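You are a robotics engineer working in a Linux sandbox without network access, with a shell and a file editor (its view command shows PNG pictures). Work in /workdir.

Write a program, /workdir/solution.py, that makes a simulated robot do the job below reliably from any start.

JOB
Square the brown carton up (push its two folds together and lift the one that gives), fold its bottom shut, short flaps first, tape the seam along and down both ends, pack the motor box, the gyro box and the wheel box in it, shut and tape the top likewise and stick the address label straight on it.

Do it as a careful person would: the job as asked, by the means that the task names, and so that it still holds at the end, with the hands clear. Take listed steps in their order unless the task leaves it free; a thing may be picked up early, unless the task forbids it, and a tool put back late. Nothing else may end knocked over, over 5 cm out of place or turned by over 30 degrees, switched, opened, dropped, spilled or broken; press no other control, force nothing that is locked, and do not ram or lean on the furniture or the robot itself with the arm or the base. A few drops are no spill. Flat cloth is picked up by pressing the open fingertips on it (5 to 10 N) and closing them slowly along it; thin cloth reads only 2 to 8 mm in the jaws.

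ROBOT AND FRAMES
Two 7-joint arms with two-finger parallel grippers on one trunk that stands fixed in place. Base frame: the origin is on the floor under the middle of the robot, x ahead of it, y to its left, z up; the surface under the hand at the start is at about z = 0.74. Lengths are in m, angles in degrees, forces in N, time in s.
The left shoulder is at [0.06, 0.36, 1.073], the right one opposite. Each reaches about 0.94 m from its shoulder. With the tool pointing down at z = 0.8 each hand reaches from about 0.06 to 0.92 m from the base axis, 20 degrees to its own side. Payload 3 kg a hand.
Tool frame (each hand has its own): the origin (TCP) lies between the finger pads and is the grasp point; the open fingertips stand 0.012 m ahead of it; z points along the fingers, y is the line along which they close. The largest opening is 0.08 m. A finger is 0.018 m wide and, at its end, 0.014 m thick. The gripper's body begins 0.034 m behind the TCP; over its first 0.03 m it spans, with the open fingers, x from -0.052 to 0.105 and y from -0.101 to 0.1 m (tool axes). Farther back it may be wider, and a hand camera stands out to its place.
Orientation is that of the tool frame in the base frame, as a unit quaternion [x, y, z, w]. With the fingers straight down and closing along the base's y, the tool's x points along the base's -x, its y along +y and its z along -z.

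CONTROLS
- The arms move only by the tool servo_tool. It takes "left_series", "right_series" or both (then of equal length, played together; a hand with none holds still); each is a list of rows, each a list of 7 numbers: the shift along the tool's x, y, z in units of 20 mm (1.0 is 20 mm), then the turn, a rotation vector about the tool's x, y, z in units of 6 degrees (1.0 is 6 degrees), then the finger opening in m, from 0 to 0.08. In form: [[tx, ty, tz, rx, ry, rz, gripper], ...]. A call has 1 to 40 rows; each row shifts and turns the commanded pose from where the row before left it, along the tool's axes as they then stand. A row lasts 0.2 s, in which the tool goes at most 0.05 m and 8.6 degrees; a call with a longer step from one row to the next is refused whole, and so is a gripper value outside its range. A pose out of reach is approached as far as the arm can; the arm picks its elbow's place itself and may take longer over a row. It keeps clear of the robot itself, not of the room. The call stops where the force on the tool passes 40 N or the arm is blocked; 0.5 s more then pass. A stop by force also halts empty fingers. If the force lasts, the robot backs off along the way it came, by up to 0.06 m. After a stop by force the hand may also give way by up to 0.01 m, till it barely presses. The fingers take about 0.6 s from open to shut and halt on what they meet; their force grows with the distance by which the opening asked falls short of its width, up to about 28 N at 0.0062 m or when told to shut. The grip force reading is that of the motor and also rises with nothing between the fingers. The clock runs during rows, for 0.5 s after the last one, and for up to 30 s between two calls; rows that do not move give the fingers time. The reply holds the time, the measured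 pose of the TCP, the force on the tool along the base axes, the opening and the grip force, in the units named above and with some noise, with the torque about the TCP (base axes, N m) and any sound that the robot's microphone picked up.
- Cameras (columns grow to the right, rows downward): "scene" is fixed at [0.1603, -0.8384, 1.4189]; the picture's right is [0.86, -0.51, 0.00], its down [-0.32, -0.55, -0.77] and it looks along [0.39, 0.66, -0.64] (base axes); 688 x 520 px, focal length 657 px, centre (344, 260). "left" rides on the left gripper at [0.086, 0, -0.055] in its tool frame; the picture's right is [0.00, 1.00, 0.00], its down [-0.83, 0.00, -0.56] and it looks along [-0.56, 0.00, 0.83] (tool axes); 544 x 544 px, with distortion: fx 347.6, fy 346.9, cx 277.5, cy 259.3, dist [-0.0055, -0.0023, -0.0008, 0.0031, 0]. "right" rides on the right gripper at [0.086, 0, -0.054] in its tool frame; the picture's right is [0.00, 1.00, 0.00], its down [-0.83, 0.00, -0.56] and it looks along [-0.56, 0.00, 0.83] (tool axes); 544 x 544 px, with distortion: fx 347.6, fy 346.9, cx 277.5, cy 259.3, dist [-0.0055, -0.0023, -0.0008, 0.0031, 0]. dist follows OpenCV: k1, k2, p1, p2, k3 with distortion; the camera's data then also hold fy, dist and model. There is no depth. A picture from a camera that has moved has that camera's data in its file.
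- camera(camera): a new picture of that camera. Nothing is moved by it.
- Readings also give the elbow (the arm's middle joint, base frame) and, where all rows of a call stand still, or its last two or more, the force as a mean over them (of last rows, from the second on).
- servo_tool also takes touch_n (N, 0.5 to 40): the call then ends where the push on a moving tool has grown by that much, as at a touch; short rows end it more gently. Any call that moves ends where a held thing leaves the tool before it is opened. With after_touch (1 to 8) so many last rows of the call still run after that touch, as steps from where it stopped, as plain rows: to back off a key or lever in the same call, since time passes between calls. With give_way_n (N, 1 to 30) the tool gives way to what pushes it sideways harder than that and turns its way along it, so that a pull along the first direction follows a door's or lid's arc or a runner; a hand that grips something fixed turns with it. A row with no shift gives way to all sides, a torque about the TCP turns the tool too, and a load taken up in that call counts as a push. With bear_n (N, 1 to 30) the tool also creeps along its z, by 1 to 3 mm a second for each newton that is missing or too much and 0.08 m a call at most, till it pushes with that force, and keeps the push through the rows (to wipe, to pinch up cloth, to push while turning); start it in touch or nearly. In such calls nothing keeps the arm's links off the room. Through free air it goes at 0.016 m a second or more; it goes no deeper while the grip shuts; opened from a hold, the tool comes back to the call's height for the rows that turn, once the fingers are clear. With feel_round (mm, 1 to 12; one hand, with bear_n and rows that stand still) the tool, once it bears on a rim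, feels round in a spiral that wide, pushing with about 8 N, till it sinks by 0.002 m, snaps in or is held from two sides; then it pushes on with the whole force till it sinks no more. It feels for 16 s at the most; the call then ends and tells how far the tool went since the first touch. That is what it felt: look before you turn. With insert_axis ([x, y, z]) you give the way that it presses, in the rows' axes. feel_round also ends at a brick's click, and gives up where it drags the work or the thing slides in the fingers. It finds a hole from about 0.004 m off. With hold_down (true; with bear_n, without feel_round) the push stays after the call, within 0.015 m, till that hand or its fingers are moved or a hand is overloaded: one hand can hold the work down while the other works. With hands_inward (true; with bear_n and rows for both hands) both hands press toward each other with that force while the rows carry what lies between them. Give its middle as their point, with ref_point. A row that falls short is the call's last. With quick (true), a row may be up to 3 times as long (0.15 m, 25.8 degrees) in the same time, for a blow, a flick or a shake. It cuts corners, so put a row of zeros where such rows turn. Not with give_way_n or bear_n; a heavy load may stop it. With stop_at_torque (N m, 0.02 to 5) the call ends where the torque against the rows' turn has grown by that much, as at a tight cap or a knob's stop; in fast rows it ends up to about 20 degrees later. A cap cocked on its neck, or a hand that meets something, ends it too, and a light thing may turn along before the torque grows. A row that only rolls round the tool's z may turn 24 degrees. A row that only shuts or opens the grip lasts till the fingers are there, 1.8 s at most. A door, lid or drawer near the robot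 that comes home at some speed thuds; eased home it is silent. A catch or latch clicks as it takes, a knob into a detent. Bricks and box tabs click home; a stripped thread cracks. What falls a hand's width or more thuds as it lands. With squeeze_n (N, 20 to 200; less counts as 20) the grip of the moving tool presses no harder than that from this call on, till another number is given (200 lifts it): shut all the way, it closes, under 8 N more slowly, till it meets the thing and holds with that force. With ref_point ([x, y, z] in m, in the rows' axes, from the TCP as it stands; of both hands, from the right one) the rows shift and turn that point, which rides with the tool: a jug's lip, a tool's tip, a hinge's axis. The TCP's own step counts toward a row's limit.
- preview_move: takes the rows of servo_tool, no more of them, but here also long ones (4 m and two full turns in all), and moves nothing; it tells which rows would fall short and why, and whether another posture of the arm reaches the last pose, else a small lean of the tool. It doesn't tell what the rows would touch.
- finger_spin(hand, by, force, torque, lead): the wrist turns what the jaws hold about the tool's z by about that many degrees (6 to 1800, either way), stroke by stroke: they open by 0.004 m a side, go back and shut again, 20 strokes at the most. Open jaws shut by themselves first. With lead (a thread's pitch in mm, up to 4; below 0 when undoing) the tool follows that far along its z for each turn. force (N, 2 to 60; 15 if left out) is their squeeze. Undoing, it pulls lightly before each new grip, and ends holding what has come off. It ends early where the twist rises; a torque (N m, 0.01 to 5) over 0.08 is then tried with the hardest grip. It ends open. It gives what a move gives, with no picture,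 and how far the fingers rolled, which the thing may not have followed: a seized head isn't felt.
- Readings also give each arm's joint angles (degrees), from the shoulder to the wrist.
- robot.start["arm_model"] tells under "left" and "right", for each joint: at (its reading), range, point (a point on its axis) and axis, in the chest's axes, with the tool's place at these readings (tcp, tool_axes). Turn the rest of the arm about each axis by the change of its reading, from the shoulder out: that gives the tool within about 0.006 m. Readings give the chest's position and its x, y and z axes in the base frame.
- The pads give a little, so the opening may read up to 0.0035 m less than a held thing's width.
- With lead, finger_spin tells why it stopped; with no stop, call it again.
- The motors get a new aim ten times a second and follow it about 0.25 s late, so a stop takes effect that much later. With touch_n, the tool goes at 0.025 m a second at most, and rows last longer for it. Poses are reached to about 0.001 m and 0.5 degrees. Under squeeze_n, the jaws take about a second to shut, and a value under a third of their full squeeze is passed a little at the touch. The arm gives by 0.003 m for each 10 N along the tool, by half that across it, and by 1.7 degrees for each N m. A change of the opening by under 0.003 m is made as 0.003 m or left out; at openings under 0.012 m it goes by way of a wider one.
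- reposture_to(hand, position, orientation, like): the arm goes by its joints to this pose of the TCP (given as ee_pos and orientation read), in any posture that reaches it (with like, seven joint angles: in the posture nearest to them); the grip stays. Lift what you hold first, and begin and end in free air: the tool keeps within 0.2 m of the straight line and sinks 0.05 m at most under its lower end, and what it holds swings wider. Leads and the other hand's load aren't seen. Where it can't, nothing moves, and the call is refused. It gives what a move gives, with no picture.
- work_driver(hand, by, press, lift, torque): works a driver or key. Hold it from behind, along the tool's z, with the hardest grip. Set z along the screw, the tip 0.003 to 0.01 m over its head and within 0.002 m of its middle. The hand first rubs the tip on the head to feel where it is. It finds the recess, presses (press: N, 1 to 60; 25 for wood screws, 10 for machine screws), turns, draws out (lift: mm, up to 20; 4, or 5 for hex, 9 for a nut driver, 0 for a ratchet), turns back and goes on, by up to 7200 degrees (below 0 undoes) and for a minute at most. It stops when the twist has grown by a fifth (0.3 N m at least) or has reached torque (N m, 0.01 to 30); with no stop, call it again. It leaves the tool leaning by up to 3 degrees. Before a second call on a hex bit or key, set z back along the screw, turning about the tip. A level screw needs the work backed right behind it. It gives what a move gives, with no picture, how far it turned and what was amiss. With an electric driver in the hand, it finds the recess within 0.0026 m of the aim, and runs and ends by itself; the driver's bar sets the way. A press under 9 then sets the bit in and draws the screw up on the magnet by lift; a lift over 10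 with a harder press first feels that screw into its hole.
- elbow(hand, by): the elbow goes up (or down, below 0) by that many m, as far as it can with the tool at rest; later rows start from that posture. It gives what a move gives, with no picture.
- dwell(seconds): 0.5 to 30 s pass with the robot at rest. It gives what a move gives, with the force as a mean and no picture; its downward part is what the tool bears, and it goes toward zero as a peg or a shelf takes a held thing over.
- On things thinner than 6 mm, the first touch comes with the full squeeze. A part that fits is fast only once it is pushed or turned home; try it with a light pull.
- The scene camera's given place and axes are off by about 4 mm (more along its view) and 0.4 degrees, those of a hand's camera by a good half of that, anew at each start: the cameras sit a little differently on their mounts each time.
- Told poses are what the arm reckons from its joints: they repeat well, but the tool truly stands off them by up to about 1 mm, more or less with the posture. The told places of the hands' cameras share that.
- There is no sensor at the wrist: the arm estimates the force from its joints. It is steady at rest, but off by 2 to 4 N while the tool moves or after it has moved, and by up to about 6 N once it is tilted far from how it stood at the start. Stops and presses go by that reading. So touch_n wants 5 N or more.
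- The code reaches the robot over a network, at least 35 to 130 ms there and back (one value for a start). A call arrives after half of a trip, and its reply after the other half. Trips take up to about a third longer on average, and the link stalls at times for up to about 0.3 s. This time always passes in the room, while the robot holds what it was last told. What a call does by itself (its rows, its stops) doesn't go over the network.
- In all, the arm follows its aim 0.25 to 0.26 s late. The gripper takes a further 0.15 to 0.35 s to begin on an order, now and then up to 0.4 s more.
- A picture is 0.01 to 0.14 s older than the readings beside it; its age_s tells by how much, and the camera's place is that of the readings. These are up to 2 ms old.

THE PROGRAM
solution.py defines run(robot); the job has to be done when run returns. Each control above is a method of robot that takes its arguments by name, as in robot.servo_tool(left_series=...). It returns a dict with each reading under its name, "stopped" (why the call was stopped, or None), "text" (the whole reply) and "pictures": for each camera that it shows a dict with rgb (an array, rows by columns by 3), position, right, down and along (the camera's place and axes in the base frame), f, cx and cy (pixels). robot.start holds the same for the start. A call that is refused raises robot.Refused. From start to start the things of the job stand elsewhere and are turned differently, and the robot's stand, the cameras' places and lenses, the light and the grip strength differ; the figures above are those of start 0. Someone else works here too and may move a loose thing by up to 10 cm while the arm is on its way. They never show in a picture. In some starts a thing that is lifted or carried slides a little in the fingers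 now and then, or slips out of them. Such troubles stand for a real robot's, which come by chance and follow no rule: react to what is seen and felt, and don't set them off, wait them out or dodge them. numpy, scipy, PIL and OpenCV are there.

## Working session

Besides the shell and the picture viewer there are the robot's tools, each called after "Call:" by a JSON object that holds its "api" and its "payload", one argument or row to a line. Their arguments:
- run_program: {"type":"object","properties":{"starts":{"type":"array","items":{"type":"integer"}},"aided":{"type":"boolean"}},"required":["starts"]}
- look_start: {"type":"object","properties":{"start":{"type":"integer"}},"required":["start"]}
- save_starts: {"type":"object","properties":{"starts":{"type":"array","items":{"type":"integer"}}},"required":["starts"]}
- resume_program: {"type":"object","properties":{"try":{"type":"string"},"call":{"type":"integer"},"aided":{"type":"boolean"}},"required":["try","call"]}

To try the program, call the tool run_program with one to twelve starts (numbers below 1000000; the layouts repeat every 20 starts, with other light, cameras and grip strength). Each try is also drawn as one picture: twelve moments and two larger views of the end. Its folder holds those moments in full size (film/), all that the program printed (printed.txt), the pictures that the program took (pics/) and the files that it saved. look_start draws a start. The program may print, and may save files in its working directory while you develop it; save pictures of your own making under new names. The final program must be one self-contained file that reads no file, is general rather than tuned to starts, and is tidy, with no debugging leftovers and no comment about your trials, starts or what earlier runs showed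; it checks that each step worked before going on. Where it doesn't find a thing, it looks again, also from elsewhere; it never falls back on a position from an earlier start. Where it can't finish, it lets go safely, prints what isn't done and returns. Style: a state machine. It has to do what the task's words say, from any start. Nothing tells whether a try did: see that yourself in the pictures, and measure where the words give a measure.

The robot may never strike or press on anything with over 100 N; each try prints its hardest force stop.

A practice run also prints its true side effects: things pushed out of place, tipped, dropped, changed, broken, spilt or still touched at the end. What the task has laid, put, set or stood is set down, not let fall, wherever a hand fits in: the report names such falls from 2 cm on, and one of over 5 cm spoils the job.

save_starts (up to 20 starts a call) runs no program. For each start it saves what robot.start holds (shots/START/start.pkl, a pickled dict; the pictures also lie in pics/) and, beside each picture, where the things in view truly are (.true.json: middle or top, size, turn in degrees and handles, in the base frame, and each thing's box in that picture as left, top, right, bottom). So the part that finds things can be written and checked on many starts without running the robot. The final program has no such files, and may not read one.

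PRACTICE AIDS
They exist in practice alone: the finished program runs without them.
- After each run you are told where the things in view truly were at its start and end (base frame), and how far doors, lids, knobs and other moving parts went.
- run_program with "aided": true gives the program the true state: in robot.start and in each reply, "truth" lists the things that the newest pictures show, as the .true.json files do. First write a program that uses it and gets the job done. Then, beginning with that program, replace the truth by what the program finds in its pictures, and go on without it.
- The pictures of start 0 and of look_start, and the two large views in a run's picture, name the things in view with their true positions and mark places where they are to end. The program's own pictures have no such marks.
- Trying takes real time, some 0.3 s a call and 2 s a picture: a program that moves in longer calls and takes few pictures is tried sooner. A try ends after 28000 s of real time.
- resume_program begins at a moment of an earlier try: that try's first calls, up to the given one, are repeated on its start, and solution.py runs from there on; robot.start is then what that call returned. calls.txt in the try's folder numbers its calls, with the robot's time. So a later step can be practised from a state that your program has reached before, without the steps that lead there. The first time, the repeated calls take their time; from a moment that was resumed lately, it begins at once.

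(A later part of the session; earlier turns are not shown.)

Call:
{"api": "run_program", "payload": {
  "starts": [22,23,24,25,26,27,28,29,30,31,32,33],
  "aided": true
}}

```text
start 22: the program ran to its end; ended at 25 s after 17 calls; force stops 0; side effects: none; picture: runs/047_start22/film.png
truly, at the start (base frame, m): brown carton middle [0.539, -0.096, 0.742], turned -80.0 degrees; motor box middle [0.446, 0.088, 0.758], turned 33.0 degrees; brown carton inside top [0.501, -0.103, 0.811], turned -80.0 degrees; gyro box middle [0.455, 0.21, 0.753], turned 88.0 degrees; wheel box middle [0.644, 0.141, 0.755], turned 132.0 degrees; address label middle [0.699, 0.009, 0.815], turned -102.0 degrees; brown carton back wall middle [0.563, -0.229, 0.75], turned to 178.0 degrees (shut 90.0, open 0.0); label feeder middle [0.736, 0.001, 0.777], turned -102.0 degrees; brown carton back bottom flap middle [0.486, -0.243, 0.75], turned to 0.0 degrees (shut 90.0, open 0.0); brown carton right bottom flap middle [0.494, -0.27, 0.744], turned to -0.0 degrees (shut 90.0, open 0.0); brown carton back top flap middle [0.641, -0.214, 0.75], turned to 0.0 degrees (shut 90.0, open 0.0); red tape gun middle [0.566, -0.394, 0.769], turned 18.0 degrees; brown carton front bottom flap middle [0.461, -0.11, 0.742], turned to 0.0 degrees (shut 90.0, open 0.0); brown carton left wall middle [0.534, -0.069, 0.748], turned to 2.0 degrees (shut 90.0, open 0.0); brown carton left bottom flap middle [0.46, -0.083, 0.748], turned to 0.0 degrees (shut 90.0, open 0.0); brown carton front top flap middle [0.617, -0.082, 0.742], turned to 0.0 degrees (shut 90.0, open 0.0)
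truly, at the end (base frame, m): brown carton middle [0.539, -0.096, 0.742], turned -80.0 degrees; motor box middle [0.446, 0.088, 0.758], turned 33.0 degrees; brown carton inside top [0.501, -0.103, 0.811], turned -80.0 degrees; gyro box middle [0.455, 0.21, 0.753], turned 88.0 degrees; wheel box middle [0.644, 0.141, 0.755], turned 132.0 degrees; address label middle [0.699, 0.009, 0.815], turned -102.0 degrees; yellow video lead middle [0.73, 0.525, 0.743]
truly, parts that move: brown carton back wall turns from 90 (shut) to 0 (open) degrees: 178 at the start, 178 to 178 on the way, 178 at the end; brown carton back bottom flap turns from 90 (shut) to 0 (open) degrees: 0 at the start, 0 to 0 on the way, 0 at the end; brown carton right bottom flap turns from 90 (shut) to 0 (open) degrees: -0 at the start, -0 to -0 on the way, -0 at the end; brown carton back top flap turns from 90 (shut) to 0 (open) degrees: 0 at the start, 0 to 0 on the way, 0 at the end; brown carton front bottom flap turns from 90 (shut) to 0 (open) degrees: 0 at the start, 0 to 0 on the way, 0 at the end; brown carton left wall turns from 90 (shut) to 0 (open) degrees: 2 at the start, 2 to 2 on the way, 2 at the end; brown carton left bottom flap turns from 90 (shut) to 0 (open) degrees: 0 at the start, 0 to 0 on the way, 0 at the end; brown carton front top flap turns from 90 (shut) to 0 (open) degrees: 0 at the start, 0 to 0 on the way, 0 at the end

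start 23: the program ran to its end; ended at 32 s after 17 calls; force stops 0; side effects: none; picture: runs/047_start23/film.png
truly, at the start (base frame, m): brown carton middle [0.412, -0.197, 0.742], turned -111.0 degrees; motor box middle [0.349, -0.014, 0.758], turned 5.0 degrees; brown carton inside top [0.376, -0.184, 0.811], turned -111.0 degrees; gyro box middle [0.351, 0.104, 0.753], turned -38.0 degrees; wheel box middle [0.46, 0.069, 0.755], turned 69.0 degrees; address label middle [0.558, -0.007, 0.815], turned -116.0 degrees; label feeder middle [0.592, -0.023, 0.777], turned -116.0 degrees; red tape gun middle [0.437, -0.499, 0.769], turned -7.0 degrees; brown carton back top flap middle [0.438, -0.351, 0.75], turned to 0.0 degrees (shut 90.0, open 0.0); brown carton back wall middle [0.364, -0.323, 0.75], turned to 178.0 degrees (shut 90.0, open 0.0); new propeller middle [0.449, -0.66, 0.765], turned 0.0 degrees; brown carton left wall middle [0.422, -0.171, 0.748], turned to 2.0 degrees (shut 90.0, open 0.0); brown carton front top flap middle [0.486, -0.225, 0.742], turned to 0.0 degrees (shut 90.0, open 0.0); brown carton left bottom flap middle [0.352, -0.145, 0.748], turned to 0.0 degrees (shut 90.0, open 0.0); brown carton left top flap middle [0.492, -0.198, 0.748], turned to 0.0 degrees (shut 90.0, open 0.0); brown carton back bottom flap middle [0.29, -0.295, 0.75], turned to 0.0 degrees (shut 90.0, open 0.0)
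truly, at the end (base frame, m): brown carton middle [0.412, -0.197, 0.742], turned -111.0 degrees; motor box middle [0.349, -0.014, 0.758], turned 5.0 degrees; brown carton inside top [0.376, -0.184, 0.811], turned -111.0 degrees; gyro box middle [0.351, 0.104, 0.753], turned -38.0 degrees; wheel box middle [0.46, 0.069, 0.755], turned 69.0 degrees; address label middle [0.558, -0.007, 0.815], turned -116.0 degrees; new propeller middle [0.449, -0.66, 0.765], turned 0.0 degrees
truly, parts that move: brown carton back top flap turns from 90 (shut) to 0 (open) degrees: 0 at the start, 0 to 0 on the way, 0 at the end; brown carton back wall turns from 90 (shut) to 0 (open) degrees: 178 at the start, 178 to 178 on the way, 178 at the end; brown carton left wall turns from 90 (shut) to 0 (open) degrees: 2 at the start, 2 to 2 on the way, 2 at the end; brown carton front top flap turns from 90 (shut) to 0 (open) degrees: 0 at the start, 0 to 0 on the way, 0 at the end; brown carton left bottom flap turns from 90 (shut) to 0 (open) degrees: 0 at the start, 0 to 0 on the way, 0 at the end; brown carton left top flap turns from 90 (shut) to 0 (open) degrees: 0 at the start, 0 to 0 on the way, 0 at the end; brown carton back bottom flap turns from 90 (shut) to 0 (open) degrees: 0 at the start, 0 to 0 on the way, 0 at the end; brown carton right top flap turns from 90 (shut) to 0 (open) degrees: -0 at the start, -0 to -0 on the way, -0 at the end

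start 24: the program crashed; ended at 7 s after 7 calls; force stops 0; side effects: none; picture: runs/047_start24/film.png
truly, at the start (base frame, m): brown carton middle [0.567, -0.225, 0.742], turned 3.0 degrees; motor box middle [0.533, 0.113, 0.758], turned 100.0 degrees; brown carton inside top [0.569, -0.263, 0.811], turned 3.0 degrees; gyro box middle [0.774, 0.15, 0.753], turned 80.0 degrees; wheel box middle [0.549, -0.043, 0.755], turned -82.0 degrees; address label middle [0.743, 0.023, 0.815], turned -113.0 degrees; brown carton left bottom flap middle [0.543, -0.301, 0.748], turned to 0.0 degrees (shut 90.0, open 0.0); brown carton front bottom flap middle [0.571, -0.304, 0.742], turned to 0.0 degrees (shut 90.0, open 0.0); brown carton left wall middle [0.539, -0.226, 0.748], turned to 2.0 degrees (shut 90.0, open 0.0); red tape gun middle [0.668, -0.449, 0.769], turned 16.0 degrees; brown carton back bottom flap middle [0.706, -0.297, 0.75], turned to 0.0 degrees (shut 90.0, open 0.0); brown carton back wall middle [0.702, -0.218, 0.75], turned to 178.0 degrees (shut 90.0, open 0.0); brown carton right bottom flap middle [0.733, -0.291, 0.744], turned to -0.0 degrees (shut 90.0, open 0.0); label feeder middle [0.778, 0.008, 0.777], turned -113.0 degrees; brown carton left top flap middle [0.535, -0.151, 0.748], turned to 0.0 degrees (shut 90.0, open 0.0); brown carton front top flap middle [0.563, -0.146, 0.742], turned to 0.0 degrees (shut 90.0, open 0.0)
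truly, at the end (base frame, m): brown carton middle [0.567, -0.225, 0.742], turned 3.0 degrees; motor box middle [0.533, 0.113, 0.758], turned 100.0 degrees; brown carton inside top [0.569, -0.263, 0.811], turned 3.0 degrees; gyro box middle [0.774, 0.15, 0.753], turned 80.0 degrees; wheel box middle [0.549, -0.043, 0.755], turned -82.0 degrees; address label middle [0.743, 0.023, 0.815], turned -113.0 degrees; label feeder middle [0.778, 0.008, 0.777], turned -113.0 degrees; red tape gun middle [0.668, -0.449, 0.769], turned 16.0 degrees; new propeller middle [0.599, -0.61, 0.765], turned 0.0 degrees; brown carton back top flap middle [0.697, -0.139, 0.75], turned to 0.0 degrees (shut 90.0, open 0.0); brown carton front bottom flap middle [0.571, -0.304, 0.742], turned to 0.0 degrees (shut 90.0, open 0.0); brown carton left bottom flap middle [0.543, -0.301, 0.748], turned to 0.0 degrees (shut 90.0, open 0.0); brown carton back bottom flap middle [0.706, -0.297, 0.75], turned to 0.0 degrees (shut 90.0, open 0.0); brown carton right bottom flap middle [0.733, -0.291, 0.744], turned to -0.0 degrees (shut 90.0, open 0.0); brown carton back wall middle [0.702, -0.218, 0.75], turned to 178.0 degrees (shut 90.0, open 0.0); brown carton front top flap middle [0.563, -0.146, 0.742], turned to 0.0 degrees (shut 90.0, open 0.0)
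truly, parts that move: brown carton left bottom flap turns from 90 (shut) to 0 (open) degrees: 0 at the start, 0 to 0 on the way, 0 at the end; brown carton front bottom flap turns from 90 (shut) to 0 (open) degrees: 0 at the start, 0 to 0 on the way, 0 at the end; brown carton left wall turns from 90 (shut) to 0 (open) degrees: 2 at the start, 2 to 2 on the way, 2 at the end; brown carton back bottom flap turns from 90 (shut) to 0 (open) degrees: 0 at the start, 0 to 0 on the way, 0 at the end; brown carton back wall turns from 90 (shut) to 0 (open) degrees: 178 at the start, 178 to 178 on the way, 178 at the end; brown carton right bottom flap turns from 90 (shut) to 0 (open) degrees: -0 at the start, -0 to -0 on the way, -0 at the end; brown carton left top flap turns from 90 (shut) to 0 (open) degrees: 0 at the start, 0 to 0 on the way, 0 at the end; brown carton front top flap turns from 90 (shut) to 0 (open) degrees: 0 at the start, 0 to 0 on the way, 0 at the end
Traceback (most recent call last):
  File "solution.py", line 908, in run
    v=job.look({RIGHT:(gun@GUN_GRIP).shifted(0.12*Z),LEFT:viewpoint(lab.p,lab.yaw+180,70,0.22)}); tr('red tape gun',v); tr('address label',v[1:])
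  File "solution.py", line 490, in look
    self.arms.travel(poses, opening=0.08)
    ~~~~~~~~~~~~~~~~^^^^^^^^^^^^^^^^^^^^^
  File "solution.py", line 257, in travel
    self.move(ways, opening=opening, step=0.048, turn=8.4)
    ~~~~~~~~~^^^^^^^^^^^^^^^^^^^^^^^^^^^^^^^^^^^^^^^^^^^^^
  File "solution.py", line 227, in move
    return self.play(paths, **options)
           ~~~~~~~~~^^^^^^^^^^^^^^^^^^
  File "solution.py", line 211, in play
    raise Trouble("a pose was out of reach")
<run_path>.Trouble: a pose was out of reach

start 25: the program ran to its end; ended at 27 s after 17 calls; force stops 0; side effects: none; picture: runs/047_start25/film.png
truly, at the start (base frame, m): motor box middle [0.421, 0.07, 0.758], turned 76.0 degrees; brown carton inside top [0.485, -0.072, 0.811], turned -90.0 degrees; gyro box middle [0.385, 0.201, 0.753], turned 51.0 degrees; wheel box middle [0.554, 0.21, 0.755], turned -134.0 degrees; address label middle [0.647, 0.13, 0.815], turned -90.0 degrees; brown carton back wall middle [0.524, -0.207, 0.75], turned to 178.0 degrees (shut 90.0, open 0.0); brown carton back top flap middle [0.603, -0.207, 0.75], turned to 0.0 degrees (shut 90.0, open 0.0); brown carton right wall middle [0.524, -0.235, 0.744], turned to 2.0 degrees (shut 90.0, open 0.0); brown carton back bottom flap middle [0.445, -0.207, 0.75], turned to 0.0 degrees (shut 90.0, open 0.0); brown carton right top flap middle [0.599, -0.235, 0.744], turned to -0.0 degrees (shut 90.0, open 0.0); brown carton left wall middle [0.524, -0.045, 0.748], turned to 2.0 degrees (shut 90.0, open 0.0); brown carton front top flap middle [0.603, -0.072, 0.742], turned to 0.0 degrees (shut 90.0, open 0.0); brown carton left top flap middle [0.599, -0.045, 0.748], turned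 to 0.0 degrees (shut 90.0, open 0.0); brown carton right bottom flap middle [0.449, -0.235, 0.744], turned to -0.0 degrees (shut 90.0, open 0.0); brown carton front bottom flap middle [0.445, -0.072, 0.742], turned to 0.0 degrees (shut 90.0, open 0.0); brown carton left bottom flap middle [0.449, -0.045, 0.748], turned to 0.0 degrees (shut 90.0, open 0.0)
truly, at the end (base frame, m): brown carton middle [0.524, -0.072, 0.742], turned -90.0 degrees; motor box middle [0.421, 0.07, 0.758], turned 76.0 degrees; brown carton inside top [0.485, -0.072, 0.811], turned -90.0 degrees; gyro box middle [0.385, 0.201, 0.753], turned 51.0 degrees; wheel box middle [0.554, 0.21, 0.755], turned -134.0 degrees; address label middle [0.647, 0.13, 0.815], turned -90.0 degrees
truly, parts that move: brown carton back wall turns from 90 (shut) to 0 (open) degrees: 178 at the start, 178 to 178 on the way, 178 at the end; brown carton back top flap turns from 90 (shut) to 0 (open) degrees: 0 at the start, 0 to 0 on the way, 0 at the end; brown carton right wall turns from 90 (shut) to 0 (open) degrees: 2 at the start, 2 to 2 on the way, 2 at the end; brown carton back bottom flap turns from 90 (shut) to 0 (open) degrees: 0 at the start, 0 to 0 on the way, 0 at the end; brown carton right top flap turns from 90 (shut) to 0 (open) degrees: -0 at the start, -0 to -0 on the way, -0 at the end; brown carton left wall turns from 90 (shut) to 0 (open) degrees: 2 at the start, 2 to 2 on the way, 2 at the end; brown carton front top flap turns from 90 (shut) to 0 (open) degrees: 0 at the start, 0 to 0 on the way, 0 at the end; brown carton left top flap turns from 90 (shut) to 0 (open) degrees: 0 at the start, 0 to 0 on the way, 0 at the end

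start 26: the program ran to its end; ended at 29 s after 17 calls; force stops 0; side effects: none; picture: runs/047_start26/film.png
truly, at the start (base frame, m): brown carton middle [0.498, -0.112, 0.742], turned -95.0 degrees; motor box middle [0.377, 0.095, 0.758], turned -157.0 degrees; brown carton inside top [0.46, -0.108, 0.811], turned -95.0 degrees; gyro box middle [0.496, 0.084, 0.753], turned 31.0 degrees; wheel box middle [0.512, 0.195, 0.755], turned -133.0 degrees; address label middle [0.63, 0.109, 0.815], turned -59.0 degrees; brown carton back top flap middle [0.564, -0.253, 0.75], turned to 0.0 degrees (shut 90.0, open 0.0); brown carton back wall middle [0.486, -0.246, 0.75], turned to 178.0 degrees (shut 90.0, open 0.0); brown carton front top flap middle [0.577, -0.119, 0.742], turned to 0.0 degrees (shut 90.0, open 0.0); brown carton left top flap middle [0.576, -0.091, 0.748], turned to 0.0 degrees (shut 90.0, open 0.0); brown carton left wall middle [0.501, -0.084, 0.748], turned to 2.0 degrees (shut 90.0, open 0.0); brown carton back bottom flap middle [0.407, -0.238, 0.75], turned to 0.0 degrees (shut 90.0, open 0.0); brown carton front bottom flap middle [0.42, -0.104, 0.742], turned to 0.0 degrees (shut 90.0, open 0.0); brown carton left bottom flap middle [0.426, -0.077, 0.748], turned to 0.0 degrees (shut 90.0, open 0.0); label feeder middle [0.663, 0.128, 0.777], turned -59.0 degrees; red tape gun middle [0.59, -0.449, 0.769], turned -9.0 degrees
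truly, at the end (base frame, m): brown carton middle [0.498, -0.112, 0.742], turned -95.0 degrees; motor box middle [0.377, 0.095, 0.758], turned -157.0 degrees; brown carton inside top [0.46, -0.108, 0.811], turned -95.0 degrees; gyro box middle [0.496, 0.084, 0.753], turned 31.0 degrees; wheel box middle [0.512, 0.195, 0.755], turned -133.0 degrees; address label middle [0.63, 0.109, 0.815], turned -59.0 degrees; thick washer middle [0.404, -0.652, 0.751], turned 90.0 degrees
truly, parts that move: brown carton back top flap turns from 90 (shut) to 0 (open) degrees: 0 at the start, 0 to 0 on the way, 0 at the end; brown carton back wall turns from 90 (shut) to 0 (open) degrees: 178 at the start, 178 to 178 on the way, 178 at the end; brown carton front top flap turns from 90 (shut) to 0 (open) degrees: 0 at the start, 0 to 0 on the way, 0 at the end; brown carton left top flap turns from 90 (shut) to 0 (open) degrees: 0 at the start, 0 to 0 on the way, 0 at the end; brown carton left wall turns from 90 (shut) to 0 (open) degrees: 2 at the start, 2 to 2 on the way, 2 at the end; brown carton back bottom flap turns from 90 (shut) to 0 (open) degrees: 0 at the start, 0 to 0 on the way, 0 at the end; brown carton front bottom flap turns from 90 (shut) to 0 (open) degrees: 0 at the start, 0 to 0 on the way, 0 at the end; brown carton left bottom flap turns from 90 (shut) to 0 (open) degrees: 0 at the start, 0 to 0 on the way, 0 at the end

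start 27: the program ran to its end; ended at 26 s after 17 calls; force stops 0; side effects: none; picture: runs/047_start27/film.png
truly, at the start (base frame, m): motor box middle [0.399, 0.09, 0.758], turned -112.0 degrees; brown carton inside top [0.456, -0.182, 0.811], turned -34.0 degrees; gyro box middle [0.395, 0.19, 0.753], turned -49.0 degrees; wheel box middle [0.516, 0.189, 0.755], turned 9.0 degrees; address label middle [0.607, 0.17, 0.815], turned -90.0 degrees; brown carton back bottom flap middle [0.546, -0.29, 0.75], turned to 0.0 degrees (shut 90.0, open 0.0); brown carton back wall middle [0.59, -0.224, 0.75], turned to 178.0 degrees (shut 90.0, open 0.0); label feeder middle [0.645, 0.17, 0.777], turned -90.0 degrees; red tape gun middle [0.508, -0.439, 0.769], turned 9.0 degrees; brown carton front bottom flap middle [0.433, -0.216, 0.742], turned to 0.0 degrees (shut 90.0, open 0.0); brown carton back top flap middle [0.633, -0.159, 0.75], turned to 0.0 degrees (shut 90.0, open 0.0); brown carton left bottom flap middle [0.413, -0.197, 0.748], turned to 0.0 degrees (shut 90.0, open 0.0); brown carton left wall middle [0.454, -0.135, 0.748], turned to 2.0 degrees (shut 90.0, open 0.0); brown carton front top flap middle [0.521, -0.084, 0.742], turned to 0.0 degrees (shut 90.0, open 0.0); brown carton left top flap middle [0.496, -0.072, 0.748], turned to 0.0 degrees (shut 90.0, open 0.0); carton leaflet middle [0.856, -0.268, 0.873], turned -88.0 degrees
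truly, at the end (base frame, m): motor box middle [0.399, 0.09, 0.758], turned -112.0 degrees; gyro box middle [0.395, 0.19, 0.753], turned -49.0 degrees; wheel box middle [0.516, 0.189, 0.755], turned 9.0 degrees; address label middle [0.607, 0.17, 0.815], turned -90.0 degrees; yellow video lead middle [0.68, 0.525, 0.743]; yellow video plug middle [0.797, 0.502, 0.746], turned -90.0 degrees; yellow video plug middle [0.797, 0.548, 0.746], turned -90.0 degrees; label feeder middle [0.645, 0.17, 0.777], turned -90.0 degrees
truly, parts that move: brown carton back bottom flap turns from 90 (shut) to 0 (open) degrees: 0 at the start, 0 to 0 on the way, 0 at the end; brown carton back wall turns from 90 (shut) to 0 (open) degrees: 178 at the start, 178 to 178 on the way, 178 at the end; brown carton front bottom flap turns from 90 (shut) to 0 (open) degrees: 0 at the start, 0 to 0 on the way, 0 at the end; brown carton back top flap turns from 90 (shut) to 0 (open) degrees: 0 at the start, 0 to 0 on the way, 0 at the end; brown carton left bottom flap turns from 90 (shut) to 0 (open) degrees: 0 at the start, 0 to 0 on the way, 0 at the end; brown carton left wall turns from 90 (shut) to 0 (open) degrees: 2 at the start, 2 to 2 on the way, 2 at the end; brown carton front top flap turns from 90 (shut) to 0 (open) degrees: 0 at the start, 0 to 0 on the way, 0 at the end; brown carton left top flap turns from 90 (shut) to 0 (open) degrees: 0 at the start, 0 to 0 on the way, 0 at the end

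start 28: the program ran to its end; ended at 23 s after 17 calls; force stops 0; side effects: none; picture: runs/047_start28/film.png
truly, at the start (base frame, m): brown carton middle [0.568, -0.171, 0.742], turned -94.0 degrees; motor box middle [0.57, -0.021, 0.758], turned -176.0 degrees; brown carton inside top [0.529, -0.168, 0.811], turned -94.0 degrees; gyro box middle [0.449, 0.086, 0.753], turned -58.0 degrees; wheel box middle [0.548, 0.073, 0.755], turned 148.0 degrees; address label middle [0.68, 0.056, 0.815], turned -82.0 degrees; brown carton back bottom flap middle [0.478, -0.299, 0.75], turned to 0.0 degrees (shut 90.0, open 0.0); brown carton back wall middle [0.557, -0.305, 0.75], turned to 178.0 degrees (shut 90.0, open 0.0); brown carton front bottom flap middle [0.489, -0.165, 0.742], turned to 0.0 degrees (shut 90.0, open 0.0); brown carton left bottom flap middle [0.495, -0.138, 0.748], turned to 0.0 degrees (shut 90.0, open 0.0); brown carton right bottom flap middle [0.48, -0.327, 0.744], turned to -0.0 degrees (shut 90.0, open 0.0); label feeder middle [0.717, 0.061, 0.777], turned -82.0 degrees; brown carton left wall middle [0.57, -0.143, 0.748], turned to 2.0 degrees (shut 90.0, open 0.0); brown carton right wall middle [0.555, -0.333, 0.744], turned to 2.0 degrees (shut 90.0, open 0.0); brown carton back top flap middle [0.636, -0.312, 0.75], turned to 0.0 degrees (shut 90.0, open 0.0); brown carton left top flap middle [0.645, -0.149, 0.748], turned to 0.0 degrees (shut 90.0, open 0.0)
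truly, at the end (base frame, m): brown carton middle [0.568, -0.171, 0.742], turned -94.0 degrees; motor box middle [0.57, -0.021, 0.758], turned -176.0 degrees; gyro box middle [0.449, 0.086, 0.753], turned -58.0 degrees; wheel box middle [0.548, 0.073, 0.755], turned 148.0 degrees; address label middle [0.68, 0.056, 0.815], turned -82.0 degrees; yellow video lead middle [0.73, 0.425, 0.743]
truly, parts that move: brown carton back bottom flap turns from 90 (shut) to 0 (open) degrees: 0 at the start, 0 to 0 on the way, 0 at the end; brown carton back wall turns from 90 (shut) to 0 (open) degrees: 178 at the start, 178 to 178 on the way, 178 at the end; brown carton front bottom flap turns from 90 (shut) to 0 (open) degrees: 0 at the start, 0 to 0 on the way, 0 at the end; brown carton left bottom flap turns from 90 (shut) to 0 (open) degrees: 0 at the start, 0 to 0 on the way, 0 at the end; brown carton right bottom flap turns from 90 (shut) to 0 (open) degrees: -0 at the start, -0 to -0 on the way, -0 at the end; brown carton left wall turns from 90 (shut) to 0 (open) degrees: 2 at the start, 2 to 2 on the way, 2 at the end; brown carton right wall turns from 90 (shut) to 0 (open) degrees: 2 at the start, 2 to 2 on the way, 2 at the end; brown carton back top flap turns from 90 (shut) to 0 (open) degrees: 0 at the start, 0 to 0 on the way, 0 at the end

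start 29: the program ran to its end; ended at 28 s after 17 calls; force stops 0; side effects: none; picture: runs/047_start29/film.png
truly, at the start (base frame, m): brown carton middle [0.391, -0.061, 0.742], turned -82.0 degrees; motor box middle [0.33, 0.179, 0.758], turned -30.0 degrees; brown carton inside top [0.353, -0.067, 0.811], turned -82.0 degrees; gyro box middle [0.378, 0.26, 0.753], turned 171.0 degrees; wheel box middle [0.455, 0.127, 0.755], turned 27.0 degrees; address label middle [0.579, 0.188, 0.815], turned -115.0 degrees; brown carton back top flap middle [0.487, -0.185, 0.75], turned to 0.0 degrees (shut 90.0, open 0.0); carton leaflet middle [0.809, -0.067, 0.873], turned -90.0 degrees; brown carton front top flap middle [0.469, -0.051, 0.742], turned to 0.0 degrees (shut 90.0, open 0.0); brown carton left top flap middle [0.462, -0.024, 0.748], turned to 0.0 degrees (shut 90.0, open 0.0); red tape gun middle [0.54, -0.335, 0.769], turned 1.0 degrees; brown carton back wall middle [0.409, -0.195, 0.75], turned to 178.0 degrees (shut 90.0, open 0.0); label feeder middle [0.613, 0.172, 0.777], turned -115.0 degrees; brown carton left wall middle [0.387, -0.034, 0.748], turned to 2.0 degrees (shut 90.0, open 0.0); brown carton back bottom flap middle [0.33, -0.206, 0.75], turned to 0.0 degrees (shut 90.0, open 0.0); brown carton front bottom flap middle [0.312, -0.072, 0.742], turned to 0.0 degrees (shut 90.0, open 0.0)
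truly, at the end (base frame, m): brown carton middle [0.391, -0.061, 0.742], turned -82.0 degrees; motor box middle [0.33, 0.179, 0.758], turned -30.0 degrees; brown carton inside top [0.353, -0.067, 0.811], turned -82.0 degrees; gyro box middle [0.378, 0.26, 0.753], turned 171.0 degrees; wheel box middle [0.455, 0.127, 0.755], turned 27.0 degrees; address label middle [0.579, 0.188, 0.815], turned -115.0 degrees; label feeder middle [0.613, 0.172, 0.777], turned -115.0 degrees; spinner cone middle [0.354, -0.714, 0.771], turned 90.0 degrees
truly, parts that move: brown carton back top flap turns from 90 (shut) to 0 (open) degrees: 0 at the start, 0 to 0 on the way, 0 at the end; brown carton front top flap turns from 90 (shut) to 0 (open) degrees: 0 at the start, 0 to 0 on the way, 0 at the end; brown carton left top flap turns from 90 (shut) to 0 (open) degrees: 0 at the start, 0 to 0 on the way, 0 at the end; brown carton back wall turns from 90 (shut) to 0 (open) degrees: 178 at the start, 178 to 178 on the way, 178 at the end; brown carton left wall turns from 90 (shut) to 0 (open) degrees: 2 at the start, 2 to 2 on the way, 2 at the end; brown carton back bottom flap turns from 90 (shut) to 0 (open) degrees: 0 at the start, 0 to 0 on the way, 0 at the end; brown carton front bottom flap turns from 90 (shut) to 0 (open) degrees: 0 at the start, 0 to 0 on the way, 0 at the end; brown carton left bottom flap turns from 90 (shut) to 0 (open) degrees: 0 at the start, 0 to 0 on the way, 0 at the end

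start 30: the program ran to its end; ended at 32 s after 17 calls; force stops 0; side effects: none; picture: runs/047_start30/film.png
truly, at the start (base frame, m): brown carton middle [0.54, -0.151, 0.742], turned -100.0 degrees; motor box middle [0.33, -0.038, 0.758], turned 9.0 degrees; brown carton inside top [0.502, -0.144, 0.811], turned -100.0 degrees; gyro box middle [0.334, 0.056, 0.753], turned 173.0 degrees; wheel box middle [0.422, 0.136, 0.755], turned -86.0 degrees; address label middle [0.576, 0.076, 0.815], turned -78.0 degrees; red tape gun middle [0.491, -0.454, 0.769], turned 12.0 degrees; brown carton right top flap middle [0.585, -0.324, 0.744], turned to -0.0 degrees (shut 90.0, open 0.0); brown carton back top flap middle [0.594, -0.298, 0.75], turned to 0.0 degrees (shut 90.0, open 0.0); brown carton right wall middle [0.511, -0.311, 0.744], turned to 2.0 degrees (shut 90.0, open 0.0); brown carton back wall middle [0.516, -0.284, 0.75], turned to 178.0 degrees (shut 90.0, open 0.0); brown carton back bottom flap middle [0.438, -0.27, 0.75], turned to 0.0 degrees (shut 90.0, open 0.0); label feeder middle [0.613, 0.084, 0.777], turned -78.0 degrees; carton leaflet middle [0.779, -0.232, 0.873], turned -90.0 degrees; new propeller middle [0.449, -0.61, 0.765], turned 0.0 degrees; brown carton front top flap middle [0.618, -0.165, 0.742], turned to 0.0 degrees (shut 90.0, open 0.0)
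truly, at the end (base frame, m): brown carton middle [0.54, -0.151, 0.742], turned -100.0 degrees; motor box middle [0.33, -0.038, 0.758], turned 9.0 degrees; brown carton inside top [0.502, -0.144, 0.811], turned -100.0 degrees; gyro box middle [0.334, 0.056, 0.753], turned 173.0 degrees; wheel box middle [0.422, 0.136, 0.755], turned -86.0 degrees; address label middle [0.576, 0.076, 0.815], turned -78.0 degrees; yellow video lead middle [0.63, 0.475, 0.743]; yellow video plug middle [0.747, 0.452, 0.746], turned -90.0 degrees; new propeller middle [0.449, -0.61, 0.765], turned 0.0 degrees
truly, parts that move: brown carton right top flap turns from 90 (shut) to 0 (open) degrees: -0 at the start, -0 to -0 on the way, -0 at the end; brown carton back top flap turns from 90 (shut) to 0 (open) degrees: 0 at the start, 0 to 0 on the way, 0 at the end; brown carton right wall turns from 90 (shut) to 0 (open) degrees: 2 at the start, 2 to 2 on the way, 2 at the end; brown carton back wall turns from 90 (shut) to 0 (open) degrees: 178 at the start, 178 to 178 on the way, 178 at the end; brown carton back bottom flap turns from 90 (shut) to 0 (open) degrees: 0 at the start, 0 to 0 on the way, 0 at the end; brown carton front top flap turns from 90 (shut) to 0 (open) degrees: 0 at the start, 0 to 0 on the way, 0 at the end; brown carton left bottom flap turns from 90 (shut) to 0 (open) degrees: 0 at the start, 0 to 0 on the way, 0 at the end; brown carton left wall turns from 90 (shut) to 0 (open) degrees: 2 at the start, 2 to 2 on the way, 2 at the end

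start 31: the program ran to its end; ended at 25 s after 17 calls; force stops 0; side effects: none; picture: runs/047_start31/film.png
truly, at the start (base frame, m): brown carton middle [0.424, -0.122, 0.742], turned -90.0 degrees; motor box middle [0.583, -0.055, 0.758], turned -111.0 degrees; brown carton inside top [0.385, -0.122, 0.811], turned -90.0 degrees; gyro box middle [0.323, 0.13, 0.753], turned 126.0 degrees; wheel box middle [0.467, 0.164, 0.755], turned 139.0 degrees; address label middle [0.547, 0.08, 0.815], turned -90.0 degrees; label feeder middle [0.585, 0.08, 0.777], turned -90.0 degrees; brown carton back top flap middle [0.503, -0.257, 0.75], turned to 0.0 degrees (shut 90.0, open 0.0); brown carton right top flap middle [0.499, -0.285, 0.744], turned to -0.0 degrees (shut 90.0, open 0.0); brown carton back wall middle [0.424, -0.257, 0.75], turned to 178.0 degrees (shut 90.0, open 0.0); brown carton right wall middle [0.424, -0.285, 0.744], turned to 2.0 degrees (shut 90.0, open 0.0); brown carton front top flap middle [0.503, -0.122, 0.742], turned to 0.0 degrees (shut 90.0, open 0.0); red tape gun middle [0.453, -0.476, 0.769], turned 2.0 degrees; brown carton back bottom flap middle [0.345, -0.257, 0.75], turned to 0.0 degrees (shut 90.0, open 0.0); brown carton left top flap middle [0.499, -0.095, 0.748], turned to 0.0 degrees (shut 90.0, open 0.0); brown carton right bottom flap middle [0.349, -0.285, 0.744], turned to -0.0 degrees (shut 90.0, open 0.0)
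truly, at the end (base frame, m): brown carton middle [0.424, -0.122, 0.742], turned -90.0 degrees; motor box middle [0.583, -0.055, 0.758], turned -111.0 degrees; brown carton inside top [0.385, -0.122, 0.811], turned -90.0 degrees; gyro box middle [0.323, 0.13, 0.753], turned 126.0 degrees; wheel box middle [0.467, 0.164, 0.755], turned 139.0 degrees; address label middle [0.547, 0.08, 0.815], turned -90.0 degrees; yellow video lead middle [0.63, 0.475, 0.743]; yellow video plug middle [0.747, 0.498, 0.746], turned -90.0 degrees; yellow video plug middle [0.747, 0.452, 0.746], turned -90.0 degrees
truly, parts that move: brown carton back top flap turns from 90 (shut) to 0 (open) degrees: 0 at the start, 0 to 0 on the way, 0 at the end; brown carton right top flap turns from 90 (shut) to 0 (open) degrees: -0 at the start, -0 to -0 on the way, -0 at the end; brown carton back wall turns from 90 (shut) to 0 (open) degrees: 178 at the start, 178 to 178 on the way, 178 at the end; brown carton right wall turns from 90 (shut) to 0 (open) degrees: 2 at the start, 2 to 2 on the way, 2 at the end; brown carton front top flap turns from 90 (shut) to 0 (open) degrees: 0 at the start, 0 to 0 on the way, 0 at the end; brown carton back bottom flap turns from 90 (shut) to 0 (open) degrees: 0 at the start, 0 to 0 on the way, 0 at the end; brown carton left top flap turns from 90 (shut) to 0 (open) degrees: 0 at the start, 0 to 0 on the way, 0 at the end; brown carton right bottom flap turns from 90 (shut) to 0 (open) degrees: -0 at the start, -0 to -0 on the way, -0 at the end

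start 32: the program ran to its end; ended at 27 s after 17 calls; force stops 0; side effects: none; picture: runs/047_start32/film.png
truly, at the start (base frame, m): motor box middle [0.374, 0.034, 0.758], turned 130.0 degrees; brown carton inside top [0.362, -0.146, 0.811], turned -94.0 degrees; gyro box middle [0.375, 0.146, 0.753], turned 137.0 degrees; wheel box middle [0.479, 0.035, 0.755], turned -137.0 degrees; address label middle [0.621, 0.048, 0.815], turned -94.0 degrees; label feeder middle [0.659, 0.045, 0.777], turned -94.0 degrees; brown carton back top flap middle [0.47, -0.289, 0.75], turned to 0.0 degrees (shut 90.0, open 0.0); brown carton right top flap middle [0.464, -0.317, 0.744], turned to -0.0 degrees (shut 90.0, open 0.0); red tape gun middle [0.551, -0.476, 0.769], turned -9.0 degrees; yellow video lead middle [0.68, 0.475, 0.743]; brown carton back wall middle [0.391, -0.284, 0.75], turned to 178.0 degrees (shut 90.0, open 0.0); brown carton right wall middle [0.389, -0.311, 0.744], turned to 2.0 degrees (shut 90.0, open 0.0); brown carton front top flap middle [0.48, -0.155, 0.742], turned to 0.0 degrees (shut 90.0, open 0.0); yellow video plug middle [0.797, 0.452, 0.746], turned -90.0 degrees; brown carton left top flap middle [0.478, -0.127, 0.748], turned to 0.0 degrees (shut 90.0, open 0.0); brown carton back bottom flap middle [0.312, -0.278, 0.75], turned to 0.0 degrees (shut 90.0, open 0.0)
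truly, at the end (base frame, m): brown carton middle [0.401, -0.149, 0.742], turned -94.0 degrees; motor box middle [0.374, 0.034, 0.758], turned 130.0 degrees; brown carton inside top [0.362, -0.146, 0.811], turned -94.0 degrees; gyro box middle [0.375, 0.146, 0.753], turned 137.0 degrees; wheel box middle [0.479, 0.035, 0.755], turned -137.0 degrees; address label middle [0.621, 0.048, 0.815], turned -94.0 degrees; yellow video lead middle [0.68, 0.475, 0.743]; yellow video plug middle [0.797, 0.498, 0.746], turned -90.0 degrees; yellow video plug middle [0.797, 0.452, 0.746], turned -90.0 degrees; new propeller middle [0.499, -0.61, 0.765], turned 0.0 degrees
truly, parts that move: brown carton back top flap turns from 90 (shut) to 0 (open) degrees: 0 at the start, 0 to 0 on the way, 0 at the end; brown carton right top flap turns from 90 (shut) to 0 (open) degrees: -0 at the start, -0 to -0 on the way, -0 at the end; brown carton back wall turns from 90 (shut) to 0 (open) degrees: 178 at the start, 178 to 178 on the way, 178 at the end; brown carton right wall turns from 90 (shut) to 0 (open) degrees: 2 at the start, 2 to 2 on the way, 2 at the end; brown carton front top flap turns from 90 (shut) to 0 (open) degrees: 0 at the start, 0 to 0 on the way, 0 at the end; brown carton left top flap turns from 90 (shut) to 0 (open) degrees: 0 at the start, 0 to 0 on the way, 0 at the end; brown carton back bottom flap turns from 90 (shut) to 0 (open) degrees: 0 at the start, 0 to 0 on the way, 0 at the end; brown carton right bottom flap turns from 90 (shut) to 0 (open) degrees: -0 at the start, -0 to -0 on the way, -0 at the end

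start 33: the program ran to its end; ended at 28 s after 17 calls; force stops 0; side effects: none; picture: runs/047_start33/film.png
truly, at the start (base frame, m): brown carton middle [0.519, -0.192, 0.742], turned -117.0 degrees; motor box middle [0.322, -0.079, 0.758], turned -124.0 degrees; brown carton inside top [0.485, -0.175, 0.811], turned -117.0 degrees; gyro box middle [0.306, 0.072, 0.753], turned 11.0 degrees; wheel box middle [0.467, 0.067, 0.755], turned -70.0 degrees; address label middle [0.584, 0.052, 0.815], turned -103.0 degrees; brown carton back top flap middle [0.528, -0.349, 0.75], turned to 0.0 degrees (shut 90.0, open 0.0); brown carton right top flap middle [0.512, -0.371, 0.744], turned to -0.0 degrees (shut 90.0, open 0.0); brown carton back wall middle [0.458, -0.312, 0.75], turned to 178.0 degrees (shut 90.0, open 0.0); brown carton right wall middle [0.445, -0.337, 0.744], turned to 2.0 degrees (shut 90.0, open 0.0); red tape gun middle [0.49, -0.524, 0.769], turned -9.0 degrees; brown carton back bottom flap middle [0.387, -0.276, 0.75], turned to 0.0 degrees (shut 90.0, open 0.0); brown carton right bottom flap middle [0.378, -0.302, 0.744], turned to -0.0 degrees (shut 90.0, open 0.0); brown carton front top flap middle [0.59, -0.229, 0.742], turned to 0.0 degrees (shut 90.0, open 0.0); brown carton left top flap middle [0.599, -0.202, 0.748], turned to 0.0 degrees (shut 90.0, open 0.0); label feeder middle [0.621, 0.044, 0.777], turned -103.0 degrees
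truly, at the end (base frame, m): brown carton middle [0.519, -0.192, 0.742], turned -117.0 degrees; motor box middle [0.322, -0.079, 0.758], turned -124.0 degrees; brown carton inside top [0.485, -0.175, 0.811], turned -117.0 degrees; gyro box middle [0.306, 0.072, 0.753], turned 11.0 degrees; wheel box middle [0.467, 0.067, 0.755], turned -70.0 degrees; address label middle [0.584, 0.052, 0.815], turned -103.0 degrees; yellow video lead middle [0.63, 0.425, 0.743]; new propeller middle [0.449, -0.66, 0.765], turned 0.0 degrees
truly, parts that move: brown carton back top flap turns from 90 (shut) to 0 (open) degrees: 0 at the start, 0 to 0 on the way, 0 at the end; brown carton right top flap turns from 90 (shut) to 0 (open) degrees: -0 at the start, -0 to -0 on the way, -0 at the end; brown carton back wall turns from 90 (shut) to 0 (open) degrees: 178 at the start, 178 to 178 on the way, 178 at the end; brown carton right wall turns from 90 (shut) to 0 (open) degrees: 2 at the start, 2 to 2 on the way, 2 at the end; brown carton back bottom flap turns from 90 (shut) to 0 (open) degrees: 0 at the start, 0 to 0 on the way, 0 at the end; brown carton right bottom flap turns from 90 (shut) to 0 (open) degrees: -0 at the start, -0 to -0 on the way, -0 at the end; brown carton front top flap turns from 90 (shut) to 0 (open) degrees: 0 at the start, 0 to 0 on the way, 0 at the end; brown carton left top flap turns from 90 (shut) to 0 (open) degrees: 0 at the start, 0 to 0 on the way, 0 at the end
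```

```bash
cd /workdir; cat runs/047*/log.txt | cut -c1-400
```

```text
   NOTE 7 ['left hand out of reach, approached as far as the arm can: row 5 (row 5: the arm is stretched; short by 0.01 m and 1.0 degrees)']
```

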